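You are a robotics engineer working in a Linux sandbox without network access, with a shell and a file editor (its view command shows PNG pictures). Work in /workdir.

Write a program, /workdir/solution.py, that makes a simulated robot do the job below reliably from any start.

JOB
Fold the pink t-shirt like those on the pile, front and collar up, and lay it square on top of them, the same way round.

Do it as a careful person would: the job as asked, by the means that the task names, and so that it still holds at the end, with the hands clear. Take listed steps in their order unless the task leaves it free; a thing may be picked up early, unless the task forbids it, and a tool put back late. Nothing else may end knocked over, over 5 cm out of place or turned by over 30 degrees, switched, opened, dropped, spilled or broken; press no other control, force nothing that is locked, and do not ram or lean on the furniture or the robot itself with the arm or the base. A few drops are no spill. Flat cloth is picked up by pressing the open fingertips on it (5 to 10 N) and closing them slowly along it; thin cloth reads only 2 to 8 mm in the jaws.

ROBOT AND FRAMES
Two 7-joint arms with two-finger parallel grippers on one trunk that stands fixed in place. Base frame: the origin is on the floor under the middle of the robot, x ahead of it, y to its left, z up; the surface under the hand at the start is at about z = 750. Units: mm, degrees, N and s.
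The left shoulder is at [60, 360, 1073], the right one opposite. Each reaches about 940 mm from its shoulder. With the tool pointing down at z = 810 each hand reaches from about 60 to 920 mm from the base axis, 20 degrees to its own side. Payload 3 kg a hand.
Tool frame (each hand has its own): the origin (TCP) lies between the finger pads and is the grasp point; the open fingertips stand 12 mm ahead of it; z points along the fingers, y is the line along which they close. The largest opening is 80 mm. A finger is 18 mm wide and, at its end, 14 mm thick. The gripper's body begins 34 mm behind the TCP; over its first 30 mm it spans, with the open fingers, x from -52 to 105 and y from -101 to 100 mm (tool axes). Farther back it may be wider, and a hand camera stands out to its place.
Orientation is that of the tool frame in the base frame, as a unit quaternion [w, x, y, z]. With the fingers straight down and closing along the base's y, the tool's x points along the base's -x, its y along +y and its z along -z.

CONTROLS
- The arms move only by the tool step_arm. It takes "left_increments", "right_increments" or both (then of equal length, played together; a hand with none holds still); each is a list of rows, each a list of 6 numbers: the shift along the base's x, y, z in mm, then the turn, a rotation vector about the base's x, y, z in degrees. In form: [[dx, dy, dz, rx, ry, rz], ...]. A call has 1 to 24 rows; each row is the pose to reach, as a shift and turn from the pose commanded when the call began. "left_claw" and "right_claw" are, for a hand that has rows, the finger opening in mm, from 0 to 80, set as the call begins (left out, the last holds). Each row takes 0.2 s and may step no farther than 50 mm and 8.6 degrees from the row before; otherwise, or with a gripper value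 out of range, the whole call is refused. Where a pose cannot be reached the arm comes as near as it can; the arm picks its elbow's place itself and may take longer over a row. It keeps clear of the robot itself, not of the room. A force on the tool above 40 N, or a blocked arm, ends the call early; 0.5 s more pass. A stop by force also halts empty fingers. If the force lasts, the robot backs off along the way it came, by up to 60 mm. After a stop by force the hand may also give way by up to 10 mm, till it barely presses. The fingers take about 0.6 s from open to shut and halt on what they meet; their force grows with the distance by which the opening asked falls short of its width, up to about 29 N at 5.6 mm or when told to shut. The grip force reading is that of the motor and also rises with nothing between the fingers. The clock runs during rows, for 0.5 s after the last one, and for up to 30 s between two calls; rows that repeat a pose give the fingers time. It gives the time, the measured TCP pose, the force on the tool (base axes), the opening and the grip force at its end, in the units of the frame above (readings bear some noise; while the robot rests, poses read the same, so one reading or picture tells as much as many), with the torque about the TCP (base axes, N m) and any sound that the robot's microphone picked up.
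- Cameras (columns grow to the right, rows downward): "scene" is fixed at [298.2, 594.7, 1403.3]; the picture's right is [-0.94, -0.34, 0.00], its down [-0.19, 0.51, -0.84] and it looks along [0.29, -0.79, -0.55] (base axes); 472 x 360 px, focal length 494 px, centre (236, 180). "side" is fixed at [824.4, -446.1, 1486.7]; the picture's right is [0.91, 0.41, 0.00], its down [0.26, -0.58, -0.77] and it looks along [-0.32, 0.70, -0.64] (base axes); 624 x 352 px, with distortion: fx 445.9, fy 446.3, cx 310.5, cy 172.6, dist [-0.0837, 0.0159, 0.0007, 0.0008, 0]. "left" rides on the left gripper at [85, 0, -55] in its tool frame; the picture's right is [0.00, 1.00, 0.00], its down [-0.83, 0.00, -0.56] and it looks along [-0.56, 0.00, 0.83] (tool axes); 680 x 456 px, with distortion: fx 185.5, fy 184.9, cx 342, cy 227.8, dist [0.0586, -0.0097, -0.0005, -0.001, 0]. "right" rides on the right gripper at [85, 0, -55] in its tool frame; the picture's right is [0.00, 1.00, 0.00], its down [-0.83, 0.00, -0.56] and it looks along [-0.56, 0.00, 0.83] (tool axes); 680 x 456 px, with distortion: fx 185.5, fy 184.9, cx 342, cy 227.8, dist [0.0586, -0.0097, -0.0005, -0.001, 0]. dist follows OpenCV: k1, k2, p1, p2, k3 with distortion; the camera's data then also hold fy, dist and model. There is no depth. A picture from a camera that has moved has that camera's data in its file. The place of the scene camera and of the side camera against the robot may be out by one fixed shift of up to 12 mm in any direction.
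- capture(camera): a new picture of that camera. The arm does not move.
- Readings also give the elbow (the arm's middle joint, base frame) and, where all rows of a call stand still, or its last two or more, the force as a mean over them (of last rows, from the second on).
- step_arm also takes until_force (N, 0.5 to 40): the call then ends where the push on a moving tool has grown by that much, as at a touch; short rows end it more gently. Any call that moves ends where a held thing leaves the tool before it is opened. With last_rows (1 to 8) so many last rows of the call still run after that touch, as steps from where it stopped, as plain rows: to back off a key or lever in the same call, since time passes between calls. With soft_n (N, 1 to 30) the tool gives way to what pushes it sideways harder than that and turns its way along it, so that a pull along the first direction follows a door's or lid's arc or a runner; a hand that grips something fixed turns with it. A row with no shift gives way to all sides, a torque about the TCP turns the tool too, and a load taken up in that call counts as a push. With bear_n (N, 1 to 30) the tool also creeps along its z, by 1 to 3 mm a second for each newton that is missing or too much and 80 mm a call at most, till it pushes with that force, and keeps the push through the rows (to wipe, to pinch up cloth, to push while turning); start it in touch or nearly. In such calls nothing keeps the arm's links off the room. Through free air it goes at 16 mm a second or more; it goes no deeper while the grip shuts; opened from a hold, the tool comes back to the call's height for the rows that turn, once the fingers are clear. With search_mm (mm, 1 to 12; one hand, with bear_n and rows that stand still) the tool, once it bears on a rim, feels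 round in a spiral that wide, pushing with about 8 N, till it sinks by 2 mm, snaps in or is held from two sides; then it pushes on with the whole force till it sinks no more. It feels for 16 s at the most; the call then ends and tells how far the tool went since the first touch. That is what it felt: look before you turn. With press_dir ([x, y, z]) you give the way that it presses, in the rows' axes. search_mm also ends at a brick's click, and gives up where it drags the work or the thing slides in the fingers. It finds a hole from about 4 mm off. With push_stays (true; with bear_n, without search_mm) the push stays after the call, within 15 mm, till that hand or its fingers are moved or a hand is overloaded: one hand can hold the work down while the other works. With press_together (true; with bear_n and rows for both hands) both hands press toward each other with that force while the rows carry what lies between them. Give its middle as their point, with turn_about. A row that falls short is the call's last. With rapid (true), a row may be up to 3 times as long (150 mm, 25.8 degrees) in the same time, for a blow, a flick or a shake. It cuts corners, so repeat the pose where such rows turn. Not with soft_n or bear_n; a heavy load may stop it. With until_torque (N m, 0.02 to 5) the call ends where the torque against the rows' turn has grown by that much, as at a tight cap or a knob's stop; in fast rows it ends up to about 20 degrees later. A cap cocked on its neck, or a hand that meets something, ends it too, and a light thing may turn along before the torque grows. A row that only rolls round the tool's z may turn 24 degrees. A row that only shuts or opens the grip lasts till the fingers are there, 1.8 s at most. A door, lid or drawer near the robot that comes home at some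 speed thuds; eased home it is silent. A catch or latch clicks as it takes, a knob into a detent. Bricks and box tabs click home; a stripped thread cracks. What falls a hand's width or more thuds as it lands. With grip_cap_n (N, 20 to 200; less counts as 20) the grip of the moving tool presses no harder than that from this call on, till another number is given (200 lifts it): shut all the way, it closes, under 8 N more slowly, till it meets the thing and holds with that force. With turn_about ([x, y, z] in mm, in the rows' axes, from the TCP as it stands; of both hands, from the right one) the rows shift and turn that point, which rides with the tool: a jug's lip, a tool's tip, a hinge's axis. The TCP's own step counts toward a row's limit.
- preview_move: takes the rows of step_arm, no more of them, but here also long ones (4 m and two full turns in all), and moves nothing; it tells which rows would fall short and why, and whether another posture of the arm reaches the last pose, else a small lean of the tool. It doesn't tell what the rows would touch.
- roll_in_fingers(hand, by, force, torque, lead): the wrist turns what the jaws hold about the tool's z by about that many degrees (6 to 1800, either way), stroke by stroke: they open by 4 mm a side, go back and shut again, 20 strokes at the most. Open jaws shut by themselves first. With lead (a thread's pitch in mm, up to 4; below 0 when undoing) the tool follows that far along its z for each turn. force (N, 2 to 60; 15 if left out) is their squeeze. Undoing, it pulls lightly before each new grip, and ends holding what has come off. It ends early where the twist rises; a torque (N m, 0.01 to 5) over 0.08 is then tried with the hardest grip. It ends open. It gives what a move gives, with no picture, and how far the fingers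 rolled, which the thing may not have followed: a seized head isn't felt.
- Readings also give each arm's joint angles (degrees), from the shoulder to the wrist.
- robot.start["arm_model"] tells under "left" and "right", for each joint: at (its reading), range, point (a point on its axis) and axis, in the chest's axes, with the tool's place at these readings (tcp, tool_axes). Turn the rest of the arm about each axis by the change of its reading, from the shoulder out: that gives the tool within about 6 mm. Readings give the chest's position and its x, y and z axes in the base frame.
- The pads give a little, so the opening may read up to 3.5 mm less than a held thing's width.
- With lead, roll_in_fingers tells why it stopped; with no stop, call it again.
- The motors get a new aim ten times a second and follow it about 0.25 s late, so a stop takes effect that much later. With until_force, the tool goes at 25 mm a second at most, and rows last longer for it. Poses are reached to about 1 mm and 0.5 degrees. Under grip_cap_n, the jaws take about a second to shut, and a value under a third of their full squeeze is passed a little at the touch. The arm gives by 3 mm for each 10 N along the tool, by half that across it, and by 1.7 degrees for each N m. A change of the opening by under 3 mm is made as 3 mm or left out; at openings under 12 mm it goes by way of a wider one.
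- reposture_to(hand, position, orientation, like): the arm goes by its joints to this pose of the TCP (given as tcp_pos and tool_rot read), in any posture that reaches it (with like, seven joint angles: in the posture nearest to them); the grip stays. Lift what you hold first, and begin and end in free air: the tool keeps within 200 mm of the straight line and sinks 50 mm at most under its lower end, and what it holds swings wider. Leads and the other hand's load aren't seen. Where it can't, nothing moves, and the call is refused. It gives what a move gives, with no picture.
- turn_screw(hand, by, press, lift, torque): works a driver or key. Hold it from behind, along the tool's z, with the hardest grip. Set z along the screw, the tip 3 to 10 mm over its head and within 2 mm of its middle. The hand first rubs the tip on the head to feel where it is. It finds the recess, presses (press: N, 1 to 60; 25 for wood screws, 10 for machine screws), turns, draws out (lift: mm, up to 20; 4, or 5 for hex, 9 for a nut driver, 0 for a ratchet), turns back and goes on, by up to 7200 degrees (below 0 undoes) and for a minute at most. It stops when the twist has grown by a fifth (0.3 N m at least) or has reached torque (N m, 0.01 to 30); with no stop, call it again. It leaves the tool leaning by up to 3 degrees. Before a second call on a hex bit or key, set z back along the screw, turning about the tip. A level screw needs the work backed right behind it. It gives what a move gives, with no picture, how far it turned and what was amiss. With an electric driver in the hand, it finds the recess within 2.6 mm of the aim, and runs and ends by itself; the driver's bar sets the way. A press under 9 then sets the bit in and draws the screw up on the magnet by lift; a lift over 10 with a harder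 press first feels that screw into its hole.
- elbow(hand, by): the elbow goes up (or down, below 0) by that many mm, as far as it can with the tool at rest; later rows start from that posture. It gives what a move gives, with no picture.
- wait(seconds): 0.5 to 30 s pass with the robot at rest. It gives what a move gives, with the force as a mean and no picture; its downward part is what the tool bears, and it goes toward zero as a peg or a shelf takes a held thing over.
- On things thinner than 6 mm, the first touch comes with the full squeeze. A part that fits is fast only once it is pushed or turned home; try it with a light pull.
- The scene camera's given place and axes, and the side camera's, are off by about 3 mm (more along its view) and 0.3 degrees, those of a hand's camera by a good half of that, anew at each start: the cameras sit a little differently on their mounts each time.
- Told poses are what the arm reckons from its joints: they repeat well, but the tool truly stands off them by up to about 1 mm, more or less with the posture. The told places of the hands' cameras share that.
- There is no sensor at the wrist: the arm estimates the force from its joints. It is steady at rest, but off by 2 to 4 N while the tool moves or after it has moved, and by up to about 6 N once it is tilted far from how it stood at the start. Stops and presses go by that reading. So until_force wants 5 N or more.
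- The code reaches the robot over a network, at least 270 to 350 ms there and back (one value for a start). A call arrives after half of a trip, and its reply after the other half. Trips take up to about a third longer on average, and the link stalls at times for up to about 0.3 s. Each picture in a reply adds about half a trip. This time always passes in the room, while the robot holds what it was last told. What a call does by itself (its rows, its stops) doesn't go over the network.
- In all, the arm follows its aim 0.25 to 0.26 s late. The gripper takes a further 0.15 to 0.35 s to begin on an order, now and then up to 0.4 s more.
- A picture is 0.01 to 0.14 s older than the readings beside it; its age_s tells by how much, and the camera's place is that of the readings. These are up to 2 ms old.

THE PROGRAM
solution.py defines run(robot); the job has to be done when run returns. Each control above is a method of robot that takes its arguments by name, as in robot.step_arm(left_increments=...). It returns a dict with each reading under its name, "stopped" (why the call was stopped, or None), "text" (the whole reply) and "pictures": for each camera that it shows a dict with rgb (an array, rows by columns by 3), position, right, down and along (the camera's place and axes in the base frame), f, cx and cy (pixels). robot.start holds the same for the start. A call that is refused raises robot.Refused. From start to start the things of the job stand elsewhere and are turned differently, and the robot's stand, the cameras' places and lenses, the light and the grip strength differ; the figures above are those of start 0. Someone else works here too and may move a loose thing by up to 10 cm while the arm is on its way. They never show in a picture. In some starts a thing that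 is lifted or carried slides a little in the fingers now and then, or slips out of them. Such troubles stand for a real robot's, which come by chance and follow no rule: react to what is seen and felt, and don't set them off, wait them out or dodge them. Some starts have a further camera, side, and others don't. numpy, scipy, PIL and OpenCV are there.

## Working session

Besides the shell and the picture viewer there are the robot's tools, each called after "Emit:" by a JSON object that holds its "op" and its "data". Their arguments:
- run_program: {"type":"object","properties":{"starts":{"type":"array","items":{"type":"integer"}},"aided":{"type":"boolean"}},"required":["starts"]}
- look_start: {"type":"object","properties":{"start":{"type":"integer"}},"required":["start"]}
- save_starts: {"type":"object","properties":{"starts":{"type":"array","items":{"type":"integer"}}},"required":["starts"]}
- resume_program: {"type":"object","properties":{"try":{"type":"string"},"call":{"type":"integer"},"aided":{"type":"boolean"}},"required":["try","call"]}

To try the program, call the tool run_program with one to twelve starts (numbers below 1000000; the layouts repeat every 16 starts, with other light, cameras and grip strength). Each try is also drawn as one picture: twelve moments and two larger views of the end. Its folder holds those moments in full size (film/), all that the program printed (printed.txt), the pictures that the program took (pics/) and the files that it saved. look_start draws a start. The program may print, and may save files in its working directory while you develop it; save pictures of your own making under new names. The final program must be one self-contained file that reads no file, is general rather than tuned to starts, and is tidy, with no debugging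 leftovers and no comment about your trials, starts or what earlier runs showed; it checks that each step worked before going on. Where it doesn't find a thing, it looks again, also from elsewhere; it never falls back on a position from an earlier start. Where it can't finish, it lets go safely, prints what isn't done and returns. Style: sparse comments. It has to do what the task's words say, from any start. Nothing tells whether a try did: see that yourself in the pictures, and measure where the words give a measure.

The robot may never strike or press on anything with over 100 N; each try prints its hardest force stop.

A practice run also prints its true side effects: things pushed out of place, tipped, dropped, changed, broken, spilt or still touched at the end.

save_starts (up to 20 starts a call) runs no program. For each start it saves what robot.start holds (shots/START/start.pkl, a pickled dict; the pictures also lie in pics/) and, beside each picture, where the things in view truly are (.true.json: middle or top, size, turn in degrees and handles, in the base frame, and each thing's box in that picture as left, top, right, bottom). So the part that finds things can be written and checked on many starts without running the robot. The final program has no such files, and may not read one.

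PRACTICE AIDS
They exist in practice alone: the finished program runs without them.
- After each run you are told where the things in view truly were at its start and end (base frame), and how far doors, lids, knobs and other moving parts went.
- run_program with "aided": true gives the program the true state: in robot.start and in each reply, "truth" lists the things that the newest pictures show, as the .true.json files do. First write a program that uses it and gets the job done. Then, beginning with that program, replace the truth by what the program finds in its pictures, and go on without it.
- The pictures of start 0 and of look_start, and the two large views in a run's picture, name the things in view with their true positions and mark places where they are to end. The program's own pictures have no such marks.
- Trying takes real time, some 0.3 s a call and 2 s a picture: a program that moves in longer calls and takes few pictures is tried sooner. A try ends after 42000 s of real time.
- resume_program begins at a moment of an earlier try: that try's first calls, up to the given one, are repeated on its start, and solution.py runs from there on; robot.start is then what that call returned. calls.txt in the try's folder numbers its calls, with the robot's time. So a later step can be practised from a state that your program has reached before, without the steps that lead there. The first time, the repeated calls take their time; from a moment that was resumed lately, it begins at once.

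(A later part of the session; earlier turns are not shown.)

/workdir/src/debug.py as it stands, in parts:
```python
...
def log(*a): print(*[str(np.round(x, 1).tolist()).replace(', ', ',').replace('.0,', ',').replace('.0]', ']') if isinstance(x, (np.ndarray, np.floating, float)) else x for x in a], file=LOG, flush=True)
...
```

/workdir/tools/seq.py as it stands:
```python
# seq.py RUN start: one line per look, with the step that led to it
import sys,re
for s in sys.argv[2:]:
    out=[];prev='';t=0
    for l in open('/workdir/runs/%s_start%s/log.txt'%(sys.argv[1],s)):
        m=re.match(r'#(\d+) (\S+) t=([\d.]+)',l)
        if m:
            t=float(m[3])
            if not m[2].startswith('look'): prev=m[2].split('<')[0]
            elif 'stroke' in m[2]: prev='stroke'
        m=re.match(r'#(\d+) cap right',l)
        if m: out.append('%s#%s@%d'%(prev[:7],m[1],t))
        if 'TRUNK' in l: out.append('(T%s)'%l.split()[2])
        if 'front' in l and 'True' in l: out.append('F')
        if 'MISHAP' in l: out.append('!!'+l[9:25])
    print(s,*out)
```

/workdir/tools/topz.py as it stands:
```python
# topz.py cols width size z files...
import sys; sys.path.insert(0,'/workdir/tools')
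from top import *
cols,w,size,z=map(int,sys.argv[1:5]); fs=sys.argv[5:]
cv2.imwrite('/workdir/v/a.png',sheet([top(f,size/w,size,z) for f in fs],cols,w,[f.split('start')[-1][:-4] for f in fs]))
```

Emit:
{"op": "run_program", "data": {"starts": [144,145,146,148,149,150,151,152,153,156,157,159], "aided": true}}

```text
start 144: the program ran to its end; ended at 332 s after 130 calls; force stops 0; side effects: pink tee is still touched; picture: runs/020_start144/film.png
truly, at the start (base frame, mm): pink t-shirt middle [602.0, 41.0, 772.0], its own corners (two of the hem, then the upper outer ends) [[549.0, 24.0, 753.0], [607.0, 46.0, 752.0], [627.0, -25.0, 751.0], [574.0, 160.0, 751.0]], the middle of its top edge [652.0, 69.0, 752.0], 22% lying open; folded teal t-shirt middle [540.0, -415.0, 781.0], turned -89.0 degrees; folded cream t-shirt middle [550.0, -411.0, 760.0], turned -91.0 degrees
truly, at the end (base frame, mm): pink t-shirt middle [557.0, -25.0, 754.0], its own corners (two of the hem, then the upper outer ends) [[741.0, 148.0, 773.0], [781.0, -142.0, 760.0], [457.0, -261.0, 768.0], [425.0, 178.0, 755.0]], the middle of its top edge [358.0, -40.0, 752.0], 94% lying open
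truly, parts that move: door lever turns from 0 (shut) to 40 (open) degrees: -0 at the start, -0 to -0 on the way, -0 at the end
cap 332 10703

start 145: the program ran to its end; ended at 277 s after 113 calls; force stops 0; side effects: none; picture: runs/020_start145/film.png
truly, at the start (base frame, mm): pink t-shirt middle [644.0, 26.0, 772.0], its own corners (two of the hem, then the upper outer ends) [[592.0, 6.0, 753.0], [649.0, 31.0, 752.0], [672.0, -38.0, 751.0], [608.0, 144.0, 751.0]], the middle of its top edge [692.0, 58.0, 752.0], 22% lying open; folded teal t-shirt middle [640.0, -414.0, 781.0], turned -89.0 degrees; folded cream t-shirt middle [650.0, -410.0, 760.0], turned -91.0 degrees
truly, at the end (base frame, mm): pink t-shirt middle [632.0, -422.0, 805.0], its own corners (two of the hem, then the upper outer ends) [[743.0, -344.0, 792.0], [730.0, -532.0, 779.0], [626.0, -363.0, 806.0], [666.0, -427.0, 804.0]], the middle of its top edge [757.0, -419.0, 791.0], 30% lying open; folded teal t-shirt middle [640.0, -414.0, 781.0], turned -89.0 degrees; folded cream t-shirt middle [650.0, -410.0, 760.0], turned -91.0 degrees; perforated press basket middle [705.0, -660.0, 775.0], turned -90.0 degrees; black press plate middle [595.0, -675.0, 765.0], turned -90.0 degrees; pomegranate half middle [490.0, -685.0, 763.0], turned -90.0 degrees; steel juice pan middle [688.0, -775.0, 760.0], turned -90.0 degrees; white drain disc middle [555.0, -775.0, 754.0], turned -90.0 degrees
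cap 276 9192

start 146: the program ran to its end; ended at 335 s after 129 calls; force stops 0; side effects: pink tee is still touched; picture: runs/020_start146/film.png
truly, at the start (base frame, mm): pink t-shirt middle [646.0, -221.0, 772.0], its own corners (two of the hem, then the upper outer ends) [[605.0, -259.0, 753.0], [648.0, -214.0, 752.0], [696.0, -270.0, 751.0], [569.0, -125.0, 751.0]], the middle of its top edge [679.0, -174.0, 752.0], 21% lying open; light switch rocker middle [986.0, -50.0, 1193.0], turned to 7.0 degrees (shut -7.0, open 7.0); folded teal t-shirt middle [540.0, -664.0, 781.0], turned -89.0 degrees; folded cream t-shirt middle [550.0, -660.0, 760.0], turned -91.0 degrees
truly, at the end (base frame, mm): pink t-shirt middle [666.0, 55.0, 815.0], its own corners (two of the hem, then the upper outer ends) [[569.0, -1.0, 752.0], [625.0, -33.0, 752.0], [761.0, 138.0, 842.0], [722.0, 145.0, 933.0]], the middle of its top edge [736.0, 128.0, 878.0], 24% lying open; door lever middle [1022.0, 312.0, 1021.0], turned to -0.0 degrees (shut 0.0, open 40.0); light switch rocker middle [986.0, -50.0, 1193.0], turned to 7.0 degrees (shut -7.0, open 7.0)
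truly, parts that move: light switch rocker turns from -7 (shut) to 7 (open) degrees: 7 at the start, 7 to 7 on the way, 7 at the end; door lever turns from 0 (shut) to 40 (open) degrees: -0 at the start, -0 to -0 on the way, -0 at the end
cap 335 11386

start 148: the program ran to its end; ended at 332 s after 120 calls; force stops 0; side effects: none; picture: runs/020_start148/film.png
truly, at the start (base frame, mm): pink t-shirt middle [727.0, 237.0, 772.0], its own corners (two of the hem, then the upper outer ends) [[698.0, 190.0, 753.0], [727.0, 244.0, 752.0], [789.0, 204.0, 751.0], [626.0, 308.0, 752.0]], the middle of its top edge [745.0, 292.0, 752.0], 22% lying open
truly, at the end (base frame, mm): pink t-shirt middle [706.0, 227.0, 765.0], its own corners (two of the hem, then the upper outer ends) [[783.0, 146.0, 784.0], [796.0, 267.0, 798.0], [693.0, 189.0, 771.0], [709.0, 243.0, 763.0]], the middle of its top edge [805.0, 182.0, 752.0], 25% lying open; light switch rocker middle [838.0, 697.0, 1193.0], turned to 7.0 degrees (shut -7.0, open 7.0)
truly, parts that move: light switch rocker turns from -7 (shut) to 7 (open) degrees: 7 at the start, 7 to 7 on the way, 7 at the end; door lever turns from 0 (shut) to 40 (open) degrees: -0 at the start, -0 to -0 on the way, -0 at the end
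cap 331 10839

start 149: the program ran to its end; ended at 304 s after 120 calls; force stops 0; side effects: none; picture: runs/020_start149/film.png
truly, at the start (base frame, mm): pink t-shirt middle [587.0, -282.0, 772.0], its own corners (two of the hem, then the upper outer ends) [[532.0, -290.0, 753.0], [592.0, -278.0, 752.0], [601.0, -351.0, 751.0], [577.0, -159.0, 751.0]], the middle of its top edge [641.0, -261.0, 752.0], 22% lying open; folded teal t-shirt middle [540.0, -714.0, 781.0], turned -89.0 degrees
truly, at the end (base frame, mm): pink t-shirt middle [528.0, -710.0, 805.0], its own corners (two of the hem, then the upper outer ends) [[645.0, -631.0, 790.0], [626.0, -831.0, 786.0], [525.0, -674.0, 797.0], [536.0, -737.0, 801.0]], the middle of its top edge [651.0, -705.0, 793.0], 30% lying open; folded teal t-shirt middle [540.0, -714.0, 781.0], turned -89.0 degrees; folded cream t-shirt middle [550.0, -710.0, 760.0], turned -91.0 degrees; perforated press basket middle [605.0, -960.0, 775.0], turned -90.0 degrees; black press plate middle [495.0, -975.0, 765.0], turned -90.0 degrees; pomegranate half middle [390.0, -985.0, 763.0], turned -90.0 degrees; steel juice pan middle [588.0, -1075.0, 760.0], turned -90.0 degrees; white drain disc middle [455.0, -1075.0, 754.0], turned -90.0 degrees
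cap 303 10352

start 150: the program ran to its end; ended at 331 s after 132 calls; force stops 0; side effects: pink tee is still touched; picture: runs/020_start150/film.png
truly, at the start (base frame, mm): pink t-shirt middle [650.0, -221.0, 772.0], its own corners (two of the hem, then the upper outer ends) [[607.0, -256.0, 753.0], [653.0, -215.0, 752.0], [698.0, -273.0, 751.0], [579.0, -121.0, 751.0]], the middle of its top edge [686.0, -176.0, 752.0], 22% lying open; folded teal t-shirt middle [590.0, -614.0, 781.0], turned -89.0 degrees; folded cream t-shirt middle [600.0, -610.0, 760.0], turned -91.0 degrees
truly, at the end (base frame, mm): pink t-shirt middle [581.0, -111.0, 756.0], its own corners (two of the hem, then the upper outer ends) [[736.0, 70.0, 764.0], [803.0, -184.0, 766.0], [517.0, -143.0, 764.0], [408.0, 57.0, 757.0]], the middle of its top edge [403.0, -202.0, 752.0], 73% lying open
cap 331 10928

start 151: the program ran to its end; ended at 234 s after 96 calls; force stops 0; side effects: none; picture: runs/020_start151/film.png
truly, at the start (base frame, mm): pink t-shirt middle [570.0, -221.0, 772.0], its own corners (two of the hem, then the upper outer ends) [[520.0, -246.0, 753.0], [574.0, -215.0, 752.0], [605.0, -282.0, 751.0], [522.0, -108.0, 751.0]], the middle of its top edge [615.0, -184.0, 752.0], 22% lying open; folded teal t-shirt middle [540.0, -614.0, 781.0], turned -89.0 degrees; folded cream t-shirt middle [550.0, -610.0, 760.0], turned -91.0 degrees
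truly, at the end (base frame, mm): pink t-shirt middle [522.0, -618.0, 804.0], its own corners (two of the hem, then the upper outer ends) [[602.0, -549.0, 797.0], [624.0, -705.0, 792.0], [556.0, -684.0, 802.0], [545.0, -569.0, 803.0]], the middle of its top edge [643.0, -610.0, 793.0], 31% lying open; folded teal t-shirt middle [540.0, -614.0, 781.0], turned -89.0 degrees; folded cream t-shirt middle [550.0, -610.0, 760.0], turned -91.0 degrees; perforated press basket middle [605.0, -860.0, 775.0], turned -90.0 degrees; black press plate middle [495.0, -875.0, 765.0], turned -90.0 degrees; pomegranate half middle [390.0, -885.0, 763.0], turned -90.0 degrees; steel juice pan middle [588.0, -975.0, 760.0], turned -90.0 degrees; white drain disc middle [455.0, -975.0, 754.0], turned -90.0 degrees
cap 233 8284

start 152: the program ran to its end; ended at 256 s after 104 calls; force stops 0; side effects: none; picture: runs/020_start152/film.png
truly, at the start (base frame, mm): pink t-shirt middle [642.0, 240.0, 772.0], its own corners (two of the hem, then the upper outer ends) [[606.0, 198.0, 753.0], [644.0, 247.0, 752.0], [698.0, 198.0, 751.0], [554.0, 326.0, 751.0]], the middle of its top edge [669.0, 292.0, 752.0], 22% lying open; folded teal t-shirt middle [887.0, -124.0, 781.0], turned -44.0 degrees; folded cream t-shirt middle [891.0, -114.0, 760.0], turned -46.0 degrees
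truly, at the end (base frame, mm): pink t-shirt middle [873.0, -100.0, 807.0], its own corners (two of the hem, then the upper outer ends) [[955.0, 22.0, 804.0], [958.0, -79.0, 808.0], [841.0, -58.0, 810.0], [862.0, -128.0, 801.0]], the middle of its top edge [973.0, -28.0, 802.0], 27% lying open; folded teal t-shirt middle [893.0, -86.0, 781.0], turned -54.0 degrees; folded cream t-shirt middle [882.0, -84.0, 760.0], turned -53.0 degrees; pomegranate half middle [972.0, -421.0, 763.0], turned -45.0 degrees
cap 255 9240

start 153: the program ran to its end; ended at 331 s after 122 calls; force stops 0; side effects: pink tee is still touched; picture: runs/020_start153/film.png
truly, at the start (base frame, mm): pink t-shirt middle [644.0, -182.0, 772.0], its own corners (two of the hem, then the upper outer ends) [[598.0, -213.0, 753.0], [648.0, -175.0, 752.0], [687.0, -237.0, 751.0], [582.0, -75.0, 751.0]], the middle of its top edge [684.0, -139.0, 752.0], 22% lying open; folded teal t-shirt middle [590.0, -664.0, 781.0], turned -89.0 degrees; folded cream t-shirt middle [600.0, -660.0, 760.0], turned -91.0 degrees
truly, at the end (base frame, mm): pink t-shirt middle [626.0, -217.0, 758.0], its own corners (two of the hem, then the upper outer ends) [[503.0, -396.0, 761.0], [412.0, -195.0, 763.0], [710.0, -217.0, 772.0], [706.0, -161.0, 774.0]], the middle of its top edge [814.0, -139.0, 752.0], 54% lying open; folded cream t-shirt middle [600.0, -660.0, 760.0], turned -91.0 degrees; folded teal t-shirt middle [590.0, -664.0, 781.0], turned -89.0 degrees
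cap 331 11427

start 156: the program ran to its end; ended at 275 s after 106 calls; force stops 0; side effects: none; picture: runs/020_start156/film.png
truly, at the start (base frame, mm): pink t-shirt middle [607.0, 29.0, 772.0], its own corners (two of the hem, then the upper outer ends) [[558.0, 4.0, 753.0], [611.0, 35.0, 752.0], [643.0, -31.0, 751.0], [558.0, 142.0, 752.0]], the middle of its top edge [651.0, 66.0, 752.0], 22% lying open; folded teal t-shirt middle [540.0, -414.0, 781.0], turned -89.0 degrees; folded cream t-shirt middle [550.0, -410.0, 760.0], turned -91.0 degrees; light switch rocker middle [985.0, 200.0, 1193.0], turned to 7.0 degrees (shut -7.0, open 7.0)
truly, at the end (base frame, mm): pink t-shirt middle [517.0, -416.0, 805.0], its own corners (two of the hem, then the upper outer ends) [[633.0, -340.0, 796.0], [620.0, -523.0, 800.0], [515.0, -372.0, 797.0], [505.0, -430.0, 802.0]], the middle of its top edge [645.0, -425.0, 793.0], 30% lying open; folded teal t-shirt middle [540.0, -414.0, 781.0], turned -89.0 degrees; folded cream t-shirt middle [550.0, -410.0, 760.0], turned -91.0 degrees; perforated press basket middle [605.0, -660.0, 775.0], turned -90.0 degrees; black press plate middle [495.0, -675.0, 765.0], turned -90.0 degrees; pomegranate half middle [390.0, -685.0, 763.0], turned -90.0 degrees; steel juice pan middle [588.0, -775.0, 760.0], turned -90.0 degrees; white drain disc middle [455.0, -775.0, 754.0], turned -90.0 degrees
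truly, parts that move: light switch rocker turns from -7 (shut) to 7 (open) degrees: 7 at the start, 7 to 7 on the way, 7 at the end; door lever turns from 0 (shut) to 40 (open) degrees: -0 at the start, -0 to -0 on the way, -0 at the end
cap 274 10191

start 157: the program ran to its end; ended at 153 s after 66 calls; force stops 0; side effects: none; picture: runs/020_start157/film.png
truly, at the start (base frame, mm): pink t-shirt middle [701.0, -206.0, 772.0], its own corners (two of the hem, then the upper outer ends) [[661.0, -244.0, 753.0], [703.0, -199.0, 752.0], [752.0, -254.0, 751.0], [622.0, -111.0, 752.0]], the middle of its top edge [733.0, -158.0, 752.0], 22% lying open; folded teal t-shirt middle [640.0, -614.0, 781.0], turned -89.0 degrees; folded cream t-shirt middle [650.0, -610.0, 760.0], turned -91.0 degrees
truly, at the end (base frame, mm): pink t-shirt middle [628.0, -619.0, 805.0], its own corners (two of the hem, then the upper outer ends) [[750.0, -539.0, 796.0], [733.0, -692.0, 805.0], [608.0, -595.0, 801.0], [606.0, -665.0, 805.0]], the middle of its top edge [741.0, -613.0, 795.0], 28% lying open; folded teal t-shirt middle [640.0, -614.0, 781.0], turned -89.0 degrees; folded cream t-shirt middle [650.0, -610.0, 760.0], turned -91.0 degrees; perforated press basket middle [705.0, -860.0, 775.0], turned -90.0 degrees; black press plate middle [595.0, -875.0, 765.0], turned -90.0 degrees; pomegranate half middle [490.0, -885.0, 763.0], turned -90.0 degrees; steel juice pan middle [688.0, -975.0, 760.0], turned -90.0 degrees; white drain disc middle [555.0, -975.0, 754.0], turned -90.0 degrees
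truly, parts that move: light switch rocker turns from -7 (shut) to 7 (open) degrees: 7 at the start, 7 to 7 on the way, 7 at the end; door lever turns from 0 (shut) to 40 (open) degrees: -0 at the start, -0 to -0 on the way, -0 at the end
done 153 6111

start 159: the program ran to its end; ended at 248 s after 90 calls; force stops 0; side effects: none; picture: runs/020_start159/film.png
truly, at the start (base frame, mm): pink t-shirt middle [668.0, -224.0, 772.0], its own corners (two of the hem, then the upper outer ends) [[615.0, -240.0, 753.0], [673.0, -219.0, 752.0], [692.0, -290.0, 751.0], [641.0, -104.0, 751.0]], the middle of its top edge [719.0, -196.0, 752.0], 22% lying open; folded teal t-shirt middle [640.0, -665.0, 781.0], turned -89.0 degrees; folded cream t-shirt middle [650.0, -661.0, 760.0], turned -91.0 degrees
truly, at the end (base frame, mm): pink t-shirt middle [605.0, -669.0, 807.0], its own corners (two of the hem, then the upper outer ends) [[737.0, -615.0, 801.0], [723.0, -741.0, 804.0], [605.0, -639.0, 806.0], [627.0, -701.0, 801.0]], the middle of its top edge [708.0, -662.0, 801.0], 25% lying open; folded teal t-shirt middle [640.0, -665.0, 781.0], turned -89.0 degrees; folded cream t-shirt middle [650.0, -661.0, 760.0], turned -91.0 degrees; perforated press basket middle [705.0, -910.0, 775.0], turned -90.0 degrees; black press plate middle [595.0, -925.0, 765.0], turned -90.0 degrees; pomegranate half middle [490.0, -935.0, 763.0], turned -90.0 degrees; steel juice pan middle [688.0, -1025.0, 760.0], turned -90.0 degrees; white drain disc middle [555.0, -1025.0, 754.0], turned -90.0 degrees
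cap 247 8633
```

```bash
cd /workdir; python tools/seq.py 020 144 145 146 148 149 150 151 152 153 156 157 159; for s in 144 145 146 148 149 150 151 152 153 156 157 159; do echo == $s; grep "VARIANT\|SLAB\|MISHAP\|FLAWS\|crest\|furrows" runs/020_start$s/log.txt | cut -c1-150 | tr '\n' ';' | sed 's/  */ /g'; echo; done
```

```text
144 #3@2 view_fr#5@6 (T14.3) take_lo#10@23 stretch#23@57 (T23.1) stretch#31@82 (T21.4) stretch#39@105 (T7.0) lay_by_#46@125 (T2.9) fold#52@137 fold#58@148 fold#64@159 fold#71@177 view_fr#73@180 view_fr#80@199 flaws#82@201 flaws#84@203 F view_fr#87@210 flaws#89@213 flaws#91@214 F !!a part of it sti (T5.7) take_lo#104@255 stretch#113@278 (T27.8) stretch#122@305 (T10.6) lay_by_#129@327 (T2.6)
145 #3@2 view_fr#5@6 (T12.6) take_lo#10@23 stretch#23@63 (T20.8) stretch#31@85 (T24.5) take_lo#44@123 stretch#52@143 (T27.4) stretch#60@164 (T10.3) lay_by_#68@189 (T3.1) fold#74@201 fold#80@212 fold#86@225 fold#93@239 view_fr#95@242 view_fr#102@263 flaws#104@264 flaws#106@266 F view_fr#109@273 flaws#111@274 flaws#113@276 F
146 #3@2 view_fr#5@6 (T12.3) take_lo#14@41 stretch#22@60 (T24.9) stretch#30@88 (T8.0) lay_by_#37@110 (T3.9) fold#44@125 fold#51@142 fold#59@163 view_fr#61@166 view_fr#70@189 flaws#72@191 flaws#74@193 F view_fr#77@199 flaws#79@201 flaws#81@203 F !!its size differs (T5.9) take_lo#96@242 stretch#105@264 (T27.7) !!the cloth slippe stretch#122@305 (T33.2)
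148 #3@2 view_fr#5@5 (T13.9) take_lo#10@22 stretch#24@61 (T21.6) stretch#32@82 (T33.3) take_lo#37@99 stretch#50@137 (T28.5) take_lo#55@155 stretch#69@198 (T27.4) stretch#77@222 (T8.3) lay_by_#84@241 (T3.2) F F lay_by_#92@262 (T4.6) fold#98@274 fold#105@288 fold#112@305 fold#120@331
149 #3@2 view_fr#5@5 (T14.4) take_lo#14@31 stretch#22@50 (T25.9) stretch#31@75 (T25.0) put_dow#42@103 (T17.6) take_lo#52@137 stretch#60@156 (T29.6) stretch#68@180 (T8.4) lay_by_#75@202 (T2.7) F F lay_by_#82@221 (T2.4) fold#88@234 fold#94@252 fold#100@267 view_fr#102@270 view_fr#109@290 flaws#111@292 flaws#113@294 view_fr#116@299 flaws#118@301 flaws#120@303 F
150 #3@2 view_fr#5@5 (T14.8) take_lo#14@34 stretch#22@55 (T22.2) stretch#30@78 (T16.5) stretch#40@102 (T11.8) lay_by_#47@119 (T4.1) fold#53@131 fold#59@146 fold#65@161 fold#72@180 view_fr#74@182 view_fr#81@201 flaws#83@203 flaws#85@204 F view_fr#88@210 flaws#90@212 flaws#92@213 F !!it is not square (T6.4) take_lo#104@253 stretch#112@274 (T33.9) stretch#120@296 (T7.1) F lay_by_#128@318 (T3.4)
151 #3@2 view_fr#5@5 (T14.0) take_lo#15@40 stretch#24@63 (T30.8) stretch#33@83 (T7.2) lay_by_#42@108 (T5.1) lay_by_#50@135 (T2.8) fold#56@147 fold#63@168 fold#69@179 fold#76@195 view_fr#78@198 view_fr#85@218 flaws#87@220 flaws#89@222 F view_fr#92@229 flaws#94@231 flaws#96@233 F
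152 #3@2 view_fr#5@5 (T12.7) take_lo#9@17 stretch#22@54 (T22.0) stretch#31@78 (T20.9) stretch#40@98 (T12.5) lay_by_#48@122 (T3.2) fold#54@137 fold#60@150 fold#66@160 fold#72@179 view_fr#74@182 view_fr#83@207 F F
153 #3@2 view_fr#5@6 (T12.2) take_lo#14@41 stretch#22@64 (T27.9) take_lo#35@101 stretch#44@125 (T27.9) stretch#53@151 (T32.3) put_dow#64@176 (T16.8) take_lo#77@208 stretch#85@231 (T30.6) stretch#93@254 (T12.3) lay_by_#100@273 (T2.1) F F lay_by_#107@297 (T2.3) fold#113@309 fold#119@323
156 #3@1 view_fr#5@5 (T12.7) take_lo#10@23 stretch#23@63 (T22.3) stretch#31@86 (T30.8) take_lo#42@114 stretch#50@136 (T19.8) stretch#59@160 (T10.5) lay_by_#66@182 (T3.4) fold#72@198 fold#78@215 fold#85@233 view_fr#87@237 view_fr#95@258 flaws#97@260 flaws#99@262 F view_fr#102@270 flaws#104@272 flaws#106@274 F
157 #3@2 view_fr#5@5 (T12.5) take_lo#13@30 stretch#21@52 (T8.4) lay_by_#28@71 (T3.0) fold#34@85 fold#40@97 fold#46@113 view_fr#48@115 view_fr#55@136 flaws#57@138 flaws#59@140 F view_fr#62@148 flaws#64@151 flaws#66@152 F
159 #3@2 view_fr#5@5 (T13.8) take_lo#14@40 stretch#22@63 (T26.6) take_lo#30@94 stretch#38@112 (T9.4) F lay_by_#45@135 (T2.5) fold#51@152 fold#57@165 fold#63@182 fold#69@206 view_fr#71@209 view_fr#79@231 flaws#81@233 flaws#83@236 F view_fr#86@243 flaws#88@245 flaws#90@247 F
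== 144
VARIANT (0, 30, 76) 22 10; SLAB [575.3,-10.6] angle 186.7 LxW 429.3 191.3 over 19.4 fill 93.6; SLAB [477.8,-27.6] angle 183.7 LxW 208.3 186.5 over 3.7 fill 97.0; SLAB [545.1,-426.3] angle -6.3 LxW 202.2 194.3 over 5.3 fill 91.4; furrows 18.5; crest 107.0; FLAWS ['it is not square on the pile', 'it is not smooth']; SLAB [515.9,-423.2] angle -3.8 LxW 213.3 196.4 over 18.9 fill 96.5; furrows 11.6; crest 128.0; FLAWS ['a part of it sticks out', 'it is not smooth']; MISHAP a part of it sticks out and it is not smooth;
== 145
VARIANT (0, 36, 80) 22 0; SLAB [656.9,8.5] angle 7.5 LxW 425.5 180.6 over 26.8 fill 97.6; SLAB [752.5,23.2] angle 6.2 LxW 210.0 194.8 over 9.7 fill 97.2; SLAB [660.4,-423] angle -3.9 LxW 200.3 199.3 over 4.8 fill 88.6; furrows 35.3; crest 134.0; FLAWS ["its size differs from the pile's", 'it is not square on the pile', 'it is not smooth']; SLAB [644.1,-422.1] angle -2.5 LxW 223.0 200.1 over 3.9 fill 91.8; furrows 9.6; crest 137.0; FLAWS ['it is not square on the pile', 'it is not smooth'];
== 146
VARIANT (0, 30, 76) 32 10; SLAB [563.5,-192.3] angle 200.2 LxW 418.9 193.3 over 30.5 fill 102.4; SLAB [475.5,-225.2] angle 199.9 LxW 215.5 210.3 over 16.3 fill 94.0; SLAB [532.5,-667.4] angle 3.0 LxW 221.2 208.4 over 9.6 fill 93.9; furrows 7.4; crest 104.0; FLAWS ["its size differs from the pile's", 'it is not smooth']; SLAB [531.2,-668] angle 3.0 LxW 223.8 209.0 over 8.9 fill 93.6; furrows 6.1; crest 110.0; FLAWS ["its size differs from the pile's", 'it is not smooth']; MISHAP its size differs from the pile's and it is not smooth; MISHAP the cloth slipped out;
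== 148
VARIANT (0, 30, 76) 32 0; SLAB [634.1,266.9] angle 327.8 LxW 410.9 195.1 over 11.3 fill 94.4; SLAB [717,218.3] angle 329.3 LxW 203.1 185.9 over 5.1 fill 96.0;
== 149
VARIANT (0, 36, 80) 32 10; SLAB [610.5,-257.1] angle 26.6 LxW 415.2 196.9 over 43.4 fill 101.4; SLAB [690.8,-211.9] angle 30.6 LxW 216.9 210.4 over 21.7 fill 93.8; SLAB [561.9,-714.8] angle -8.6 LxW 193.2 212.2 over 5.4 fill 83.9; furrows 49.3; crest 131.0; FLAWS ["its size differs from the pile's", 'it is not square on the pile', 'a part of it sticks out', 'it is not smooth', 'its front is not up']; SLAB [546.7,-715.6] angle -3.6 LxW 222.4 208.3 over 7.4 fill 89.0; furrows 32.8; crest 116.0; FLAWS ["its size differs from the pile's", 'it is not square on the pile', 'it is not smooth'];
== 150
VARIANT (0, 30, 76) 22 0; SLAB [574,-145.7] angle 196.7 LxW 427.8 188.8 over 17.8 fill 96.8; SLAB [479.9,-173.7] angle 194.6 LxW 205.7 180.6 over 16.3 fill 101.1; SLAB [586.2,-609.9] angle 7.7 LxW 213.3 185.6 over 9.5 fill 97.4; furrows 7.5; crest 131.0; FLAWS ['it is not smooth']; SLAB [560.8,-613.5] angle 7.1 LxW 230.9 191.3 over 16.7 fill 94.4; furrows 46.6; crest 86.0; FLAWS ['it is not square on the pile', 'a part of it sticks out', 'it is not smooth']; MISHAP it is not square on the pile and a part of it sticks out and it is not smooth;
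== 151
VARIANT (0, 36, 80) 22 10; SLAB [609.3,-132.7] angle 202.4 LxW 417.6 196.6 over 26.0 fill 97.3; SLAB [519.5,-176.3] angle 200.5 LxW 219.8 205.3 over 5.1 fill 93.3; SLAB [543,-628.5] angle -4.5 LxW 223.5 210.4 over 7.0 fill 90.0; furrows 12.3; crest 104.0; FLAWS ["its size differs from the pile's", 'it is not square on the pile', 'it is not smooth']; SLAB [533.6,-625.8] angle -2.4 LxW 229.0 210.0 over 5.1 fill 91.4; furrows 7.0; crest 107.0; FLAWS ["its size differs from the pile's", 'it is not smooth'];
== 152
VARIANT (0, 36, 80) 32 10; SLAB [610.6,237.9] angle 151.4 LxW 414.7 186.8 over 12.4 fill 97.7; SLAB [533.2,287] angle 148.1 LxW 212.4 192.0 over 8.5 fill 94.2; SLAB [717.4,129.6] angle 27.7 LxW 212.6 185.0 over 15.2 fill 98.2; furrows 10.7; crest 98.0; FLAWS ['it is not square on the pile', 'a part of it sticks out', 'it is not smooth']; SLAB [713,126.8] angle 28.3 LxW 220.9 184.6 over 14.3 fill 97.6; furrows 10.8; crest 92.0; FLAWS ['it is not square on the pile', 'a part of it sticks out'];
== 153
VARIANT (0, 36, 80) 22 10; SLAB [630.8,-215.6] angle 25.2 LxW 423.0 195.6 over 30.6 fill 99.3;
== 156
VARIANT (0, 30, 76) 32 10; SLAB [563.1,-21] angle 181.7 LxW 422.6 193.1 over 28.6 fill 101.2; SLAB [469.5,-26] angle 181.2 LxW 214.9 206.0 over 12.5 fill 95.7; SLAB [535.7,-420.1] angle -1.2 LxW 219.9 207.0 over 7.1 fill 94.7; furrows 9.6; crest 134.0; FLAWS ["its size differs from the pile's", 'it is not square on the pile', 'it is not smooth']; SLAB [534.7,-420.1] angle -1.3 LxW 222.4 208.1 over 6.4 fill 94.4; furrows 6.5; crest 107.0; FLAWS ["its size differs from the pile's", 'it is not square on the pile', 'it is not smooth'];
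== 157
VARIANT (0, 36, 80) 32 0; SLAB [634.5,-113.9] angle 195.5 LxW 426.6 194.5 over 20.0 fill 100.2; SLAB [540,-134.7] angle 194.2 LxW 207.0 195.7 over 17.2 fill 97.6; SLAB [643,-617] angle 0.0 LxW 208.0 196.0 over 7.0 fill 97.5; furrows 15.4; crest 83.0; FLAWS []; SLAB [640,-617] angle 0.0 LxW 210.0 196.0 over 9.0 fill 97.9; furrows 14.1; crest 83.0; FLAWS [];
== 159
VARIANT (0, 30, 76) 22 10; SLAB [648.7,-149.7] angle 206.0 LxW 426.8 192.0 over 10.4 fill 98.0; SLAB [559.1,-191.7] angle 204.8 LxW 211.8 189.9 over 5.3 fill 96.4; SLAB [644.5,-673] angle -1.7 LxW 206.5 182.6 over 7.1 fill 92.1; furrows 20.4; crest 122.0; FLAWS ['it is not smooth']; SLAB [613,-673] angle 0.0 LxW 220.0 182.0 over 11.0 fill 92.5; furrows 34.0; crest 125.0; FLAWS ['it is not square on the pile', 'it is not smooth'];
```

```bash
cd /workdir && R=runs/020_start; python tools/topz.py 6 280 360 804 ${R}144/cap080_right.pkl ${R}144/cap087_right.pkl ${R}145/cap102_right.pkl ${R}145/cap109_right.pkl ${R}146/cap070_right.pkl ${R}146/cap077_right.pkl ${R}149/cap109_right.pkl ${R}149/cap116_right.pkl ${R}150/cap081_right.pkl ${R}150/cap088_right.pkl ${R}151/cap085_right.pkl ${R}151/cap092_right.pkl $(ls ${R}152/cap0[89]*left.pkl | sed -n '1p;4p') ${R}156/cap095_right.pkl ${R}156/cap102_right.pkl ${R}157/cap055_right.pkl ${R}157/cap062_right.pkl ${R}159/cap079_right.pkl ${R}159/cap086_right.pkl; for s in 144 145 146 149 150 151 152 156 157 159; do echo $s $(grep -B0 "pinch<stack" $R$s/log.txt | head -1 | grep -o " g[0-9.]*") tops $(grep -A1 "view_from_above<flaws" $R$s/log.txt | grep -o "top [0-9]*"); done; tail -32 ${R}152/log.txt | cut -c1-200
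```

```text
144 g10.2 tops top 856 top 834
145 g8.7 tops top 858 top 841
146 g11.6 tops top 849 top 845
149 g11.5 tops top 858 top 847
150 g12.7 tops top 839 top 849
151 g6.9 tops top 835 top 826
152 g10.5 tops top 855 top 843
156 g10.9 tops top 840 top 838
157 g11.1 tops top 836 top 835
159 g9.6 tops top 851 top 846
  PILE [716.7,130.4] angle 35.3 LxW 210.6 176.9
#84 stack<stack t=212.3 +5.1 18r 286s l [875,247,1008] f[1,0,-1] g10.1 j3=2 | r [678,-248,1157] f[-1,0,0] g80.0 j3=-52 
#85 stack<stack t=215.3 +3.0 11r 162s l [686,111,825] f[4,2,5] g10.3 j3=4 
#86 stack<stack t=222.0 +6.7 3r 228s l [684,110,892] f[1,1,0] g50.2 j3=5 
#87 view_from_above<flaws t=223.7 +1.7 3r 25s l [763,134,1092] f[0,-1,-1] g50.2 j3=-2 
#88 cap left [[786,240,804],[784,142,808],[669,165,810],[686,94,800]] neck [803,190,802] open 0.26 top 855.0
#89 flaws<finish t=226.2 +2.5 2r 5s l [738,181,1003] f[1,0,0] g50.2 j3=-2 
#90 cap left [[786,240,804],[784,142,808],[669,165,810],[686,94,800]] neck [803,190,802] open 0.26 top 855.0
#91 flaws<finish t=227.7 +1.5 1r 3s l [738,82,1003] f[1,1,0] g50.2 j3=0 
#92 cap left [[786,240,804],[784,142,808],[669,165,810],[686,94,800]] neck [803,190,802] open 0.26 top 855.0
  SLAB [717.4,129.6] angle 27.7 LxW 212.6 185.0 over 15.2 fill 98.2
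  furrows 10.7
  crest 98.0
  front True
  FLAWS ['it is not square on the pile', 'a part of it sticks out', 'it is not smooth']
#93 stroke<finish t=232.2 +4.5 14r 76s l [605,53,904] f[1,0,0] g40.1 j3=-7 
#94 view_from_above<flaws t=234.0 +1.8 2r 6s l [763,132,1093] f[0,-2,1] g40.1 j3=-2 
#95 cap left [[786,239,803],[783,140,808],[668,165,810],[686,94,800]] neck [801,189,802] open 0.27 top 843.0
#96 flaws<finish t=236.5 +2.5 2r 6s l [738,182,1001] f[0,0,0] g40.1 j3=-3 
#97 cap left [[786,239,803],[783,140,808],[668,165,810],[686,94,800]] neck [801,189,802] open 0.27 top 843.0
#98 flaws<finish t=238.0 +1.5 1r 3s l [738,84,1003] f[1,1,0] g40.1 j3=-1 
#99 cap left [[786,239,803],[783,140,808],[668,165,810],[686,94,800]] neck [801,189,802] open 0.27 top 843.0
  SLAB [713,126.8] angle 28.3 LxW 220.9 184.6 over 14.3 fill 97.6
  furrows 10.8
  crest 92.0
  front True
  FLAWS ['it is not square on the pile', 'a part of it sticks out']
#100 push_pile<return_pile t=243.5 +5.5 17r 13s l [626,254,828] f[1,1,0] g80.0 j3=35 | r [789,-473,1157] f[-1,-1,-1] g80.0 j3=-50 
#101 push_pile<return_pile t=249.2 +5.7 24r 169s l [792,22,784] f[-2,4,10] g79.8 j3=29 
#102 push_pile<return_pile t=252.0 +2.8 10r 81s l [781,36,928] f[1,-1,0] g80.0 j3=42 
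#103 view_from_above<return_pile t=255.2 +3.2 12r 8s l [714,15,1092] f[0,0,-2] g80.0 j3=3 
cap
```

View /workdir/v/a.png

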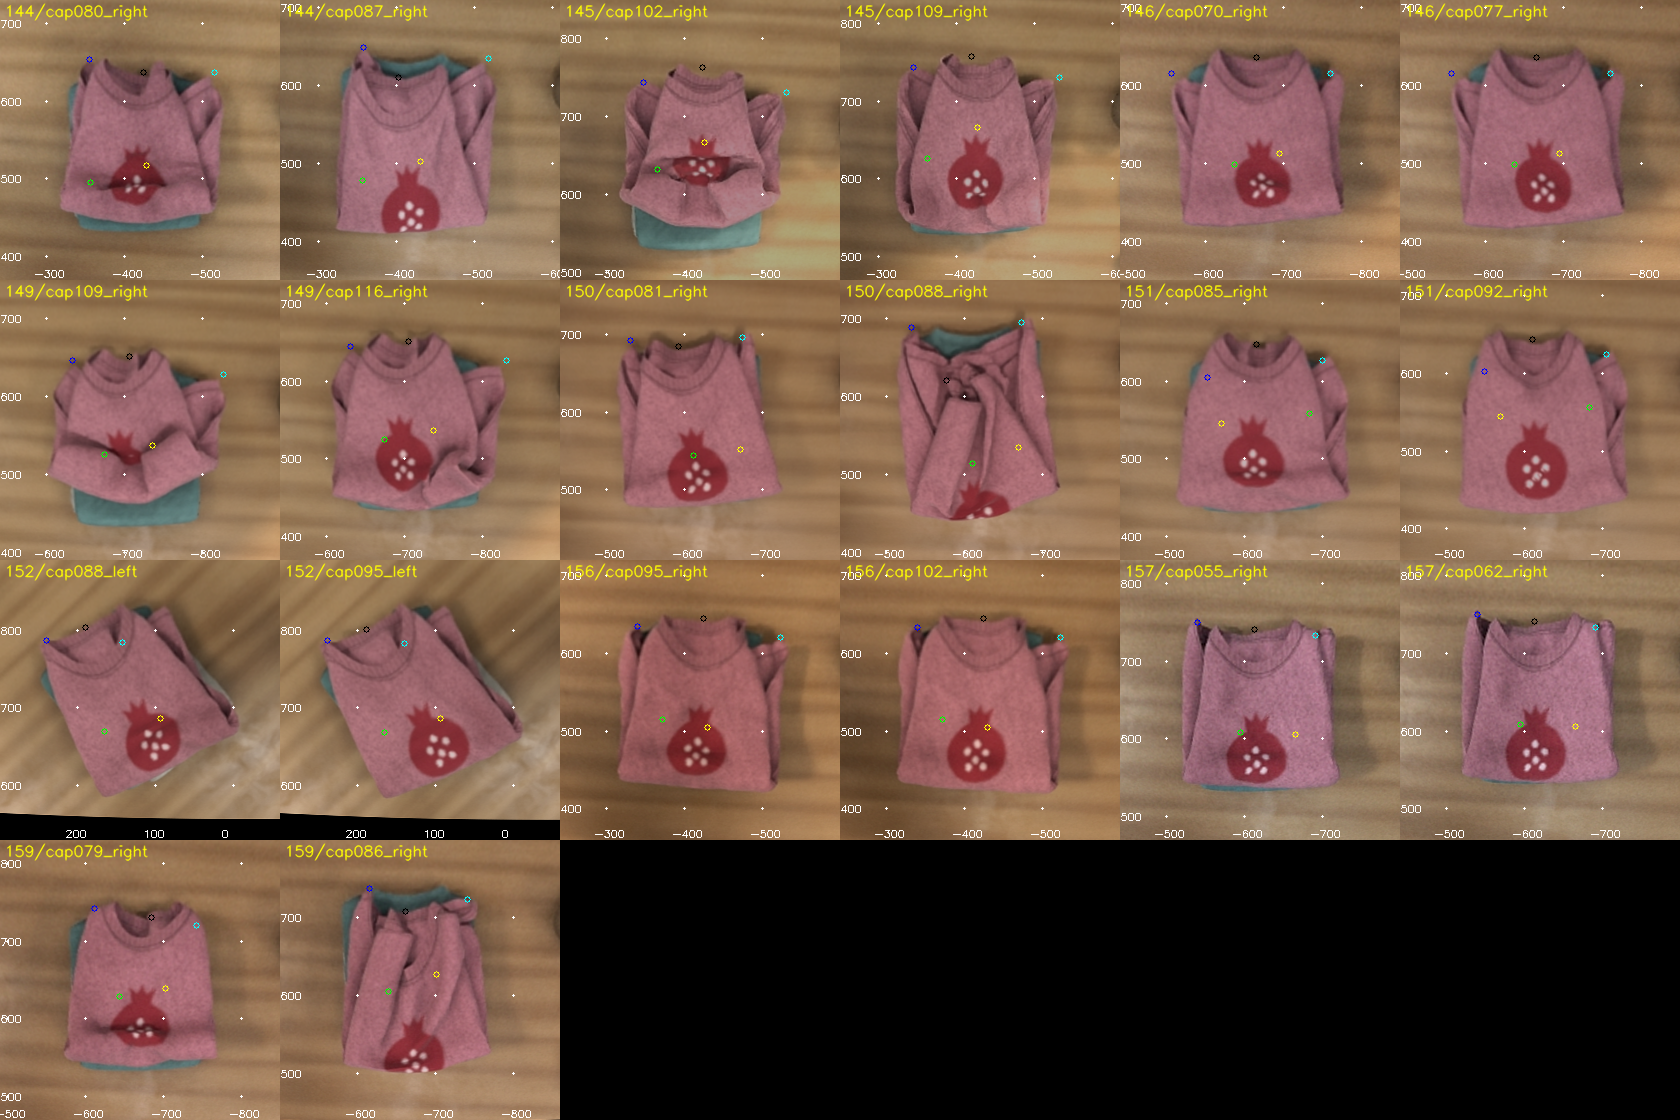

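```bash
cd /workdir && R=runs/020_start; python tools/topz.py 6 280 520 760 ${R}144/cap064_right.pkl ${R}145/cap086_right.pkl ${R}146/cap051_right.pkl ${R}148/cap112_right.pkl ${R}149/cap094_right.pkl ${R}150/cap065_right.pkl ${R}151/cap069_right.pkl ${R}152/cap066_right.pkl ${R}153/cap119_right.pkl ${R}156/cap078_right.pkl ${R}157/cap040_right.pkl ${R}159/cap063_right.pkl  ${R}144/cap071_right.pkl ${R}145/cap093_right.pkl ${R}146/cap059_right.pkl ${R}148/cap120_right.pkl ${R}149/cap100_right.pkl ${R}150/cap072_right.pkl ${R}151/cap076_right.pkl ${R}152/cap072_right.pkl ${R}153/cap113_right.pkl ${R}156/cap085_right.pkl ${R}157/cap046_right.pkl ${R}159/cap069_right.pkl
```

```text
(no output)
```

View /workdir/v/a.png

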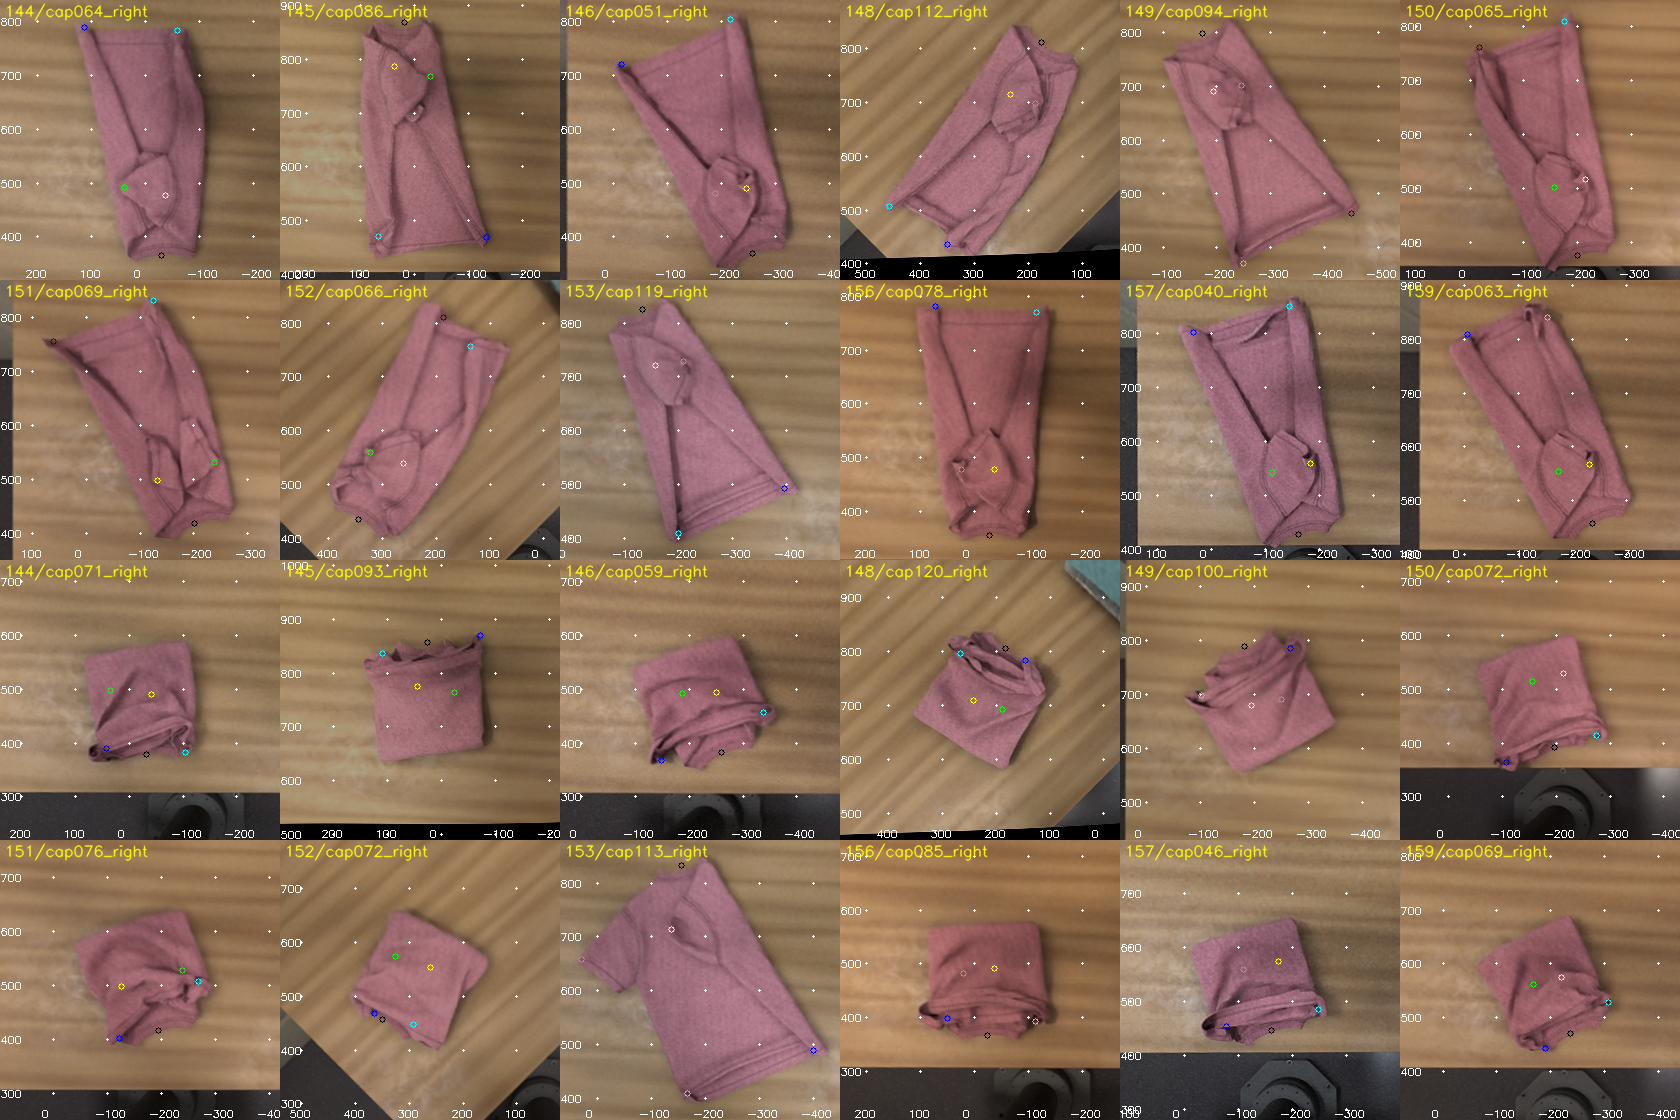

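```bash
cd /workdir && cat > tools/hemf.py <<'EOF'
import sys,re,glob,subprocess
fs=[]
for run in sys.argv[1:]:
  for d in sorted(glob.glob('/workdir/runs/%s_*'%run)):
    last=None;want=False
    for l in open(d+'/log.txt'):
        m=re.match(r'#(\d+) cap right',l)
        if m:
            last=d+'/cap%03d_right.pkl'%int(m[1])
            if want: fs.append(last); want=False
        if 'hemfold' in l: fs.append(last); want=True; print(d[-3:],l.strip())
subprocess.run(['python','/workdir/tools/topz.py','6','280','540','760']+fs[:24])
EOF
python tools/hemf.py 020 017
```

```text
144 hemfold 1 [760.4,-125.6] [760.4,-125.6] [765.6,-57.2]
145 hemfold 1 [498.6,139.1] [498.6,139.1] [474.3,60.2]
148 hemfold -1 [392.3,260.7] [392.3,260.7] [436.2,332.3]
150 hemfold -1 [719.3,27.2] [719.3,27.2] [747.7,-27.7]
151 hemfold 1 [837.8,-185.6] [837.8,-185.6] [815.6,-115]
152 hemfold 1 [713.8,49.4] [713.8,49.4] [749.2,103.4]
159 hemfold 1 [829.9,-231.7] [829.9,-231.7] [829.1,-133.3]
128 hemfold 1 [758.9,-129.4] [758.9,-129.4] [760.9,-55.1]
129 hemfold -1 [812.3,116.4] [812.3,116.4] [814.9,55.1]
130 hemfold 1 [755.7,-253.6] [755.7,-253.6] [759.4,-165.4]
133 hemfold 1 [758.3,-295.3] [758.3,-295.3] [760.4,-212.7]
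134 hemfold 1 [423.2,-117.8] [423.2,-117.8] [437.3,-183.8]
139 hemfold 1 [801,-214.6] [801,-214.6] [791.9,-147.6]
140 hemfold 1 [752.7,-129.6] [752.7,-129.6] [764.3,-64.5]
143 hemfold 1 [867.1,-192.5] [867.1,-192.5] [844.4,-134]
```

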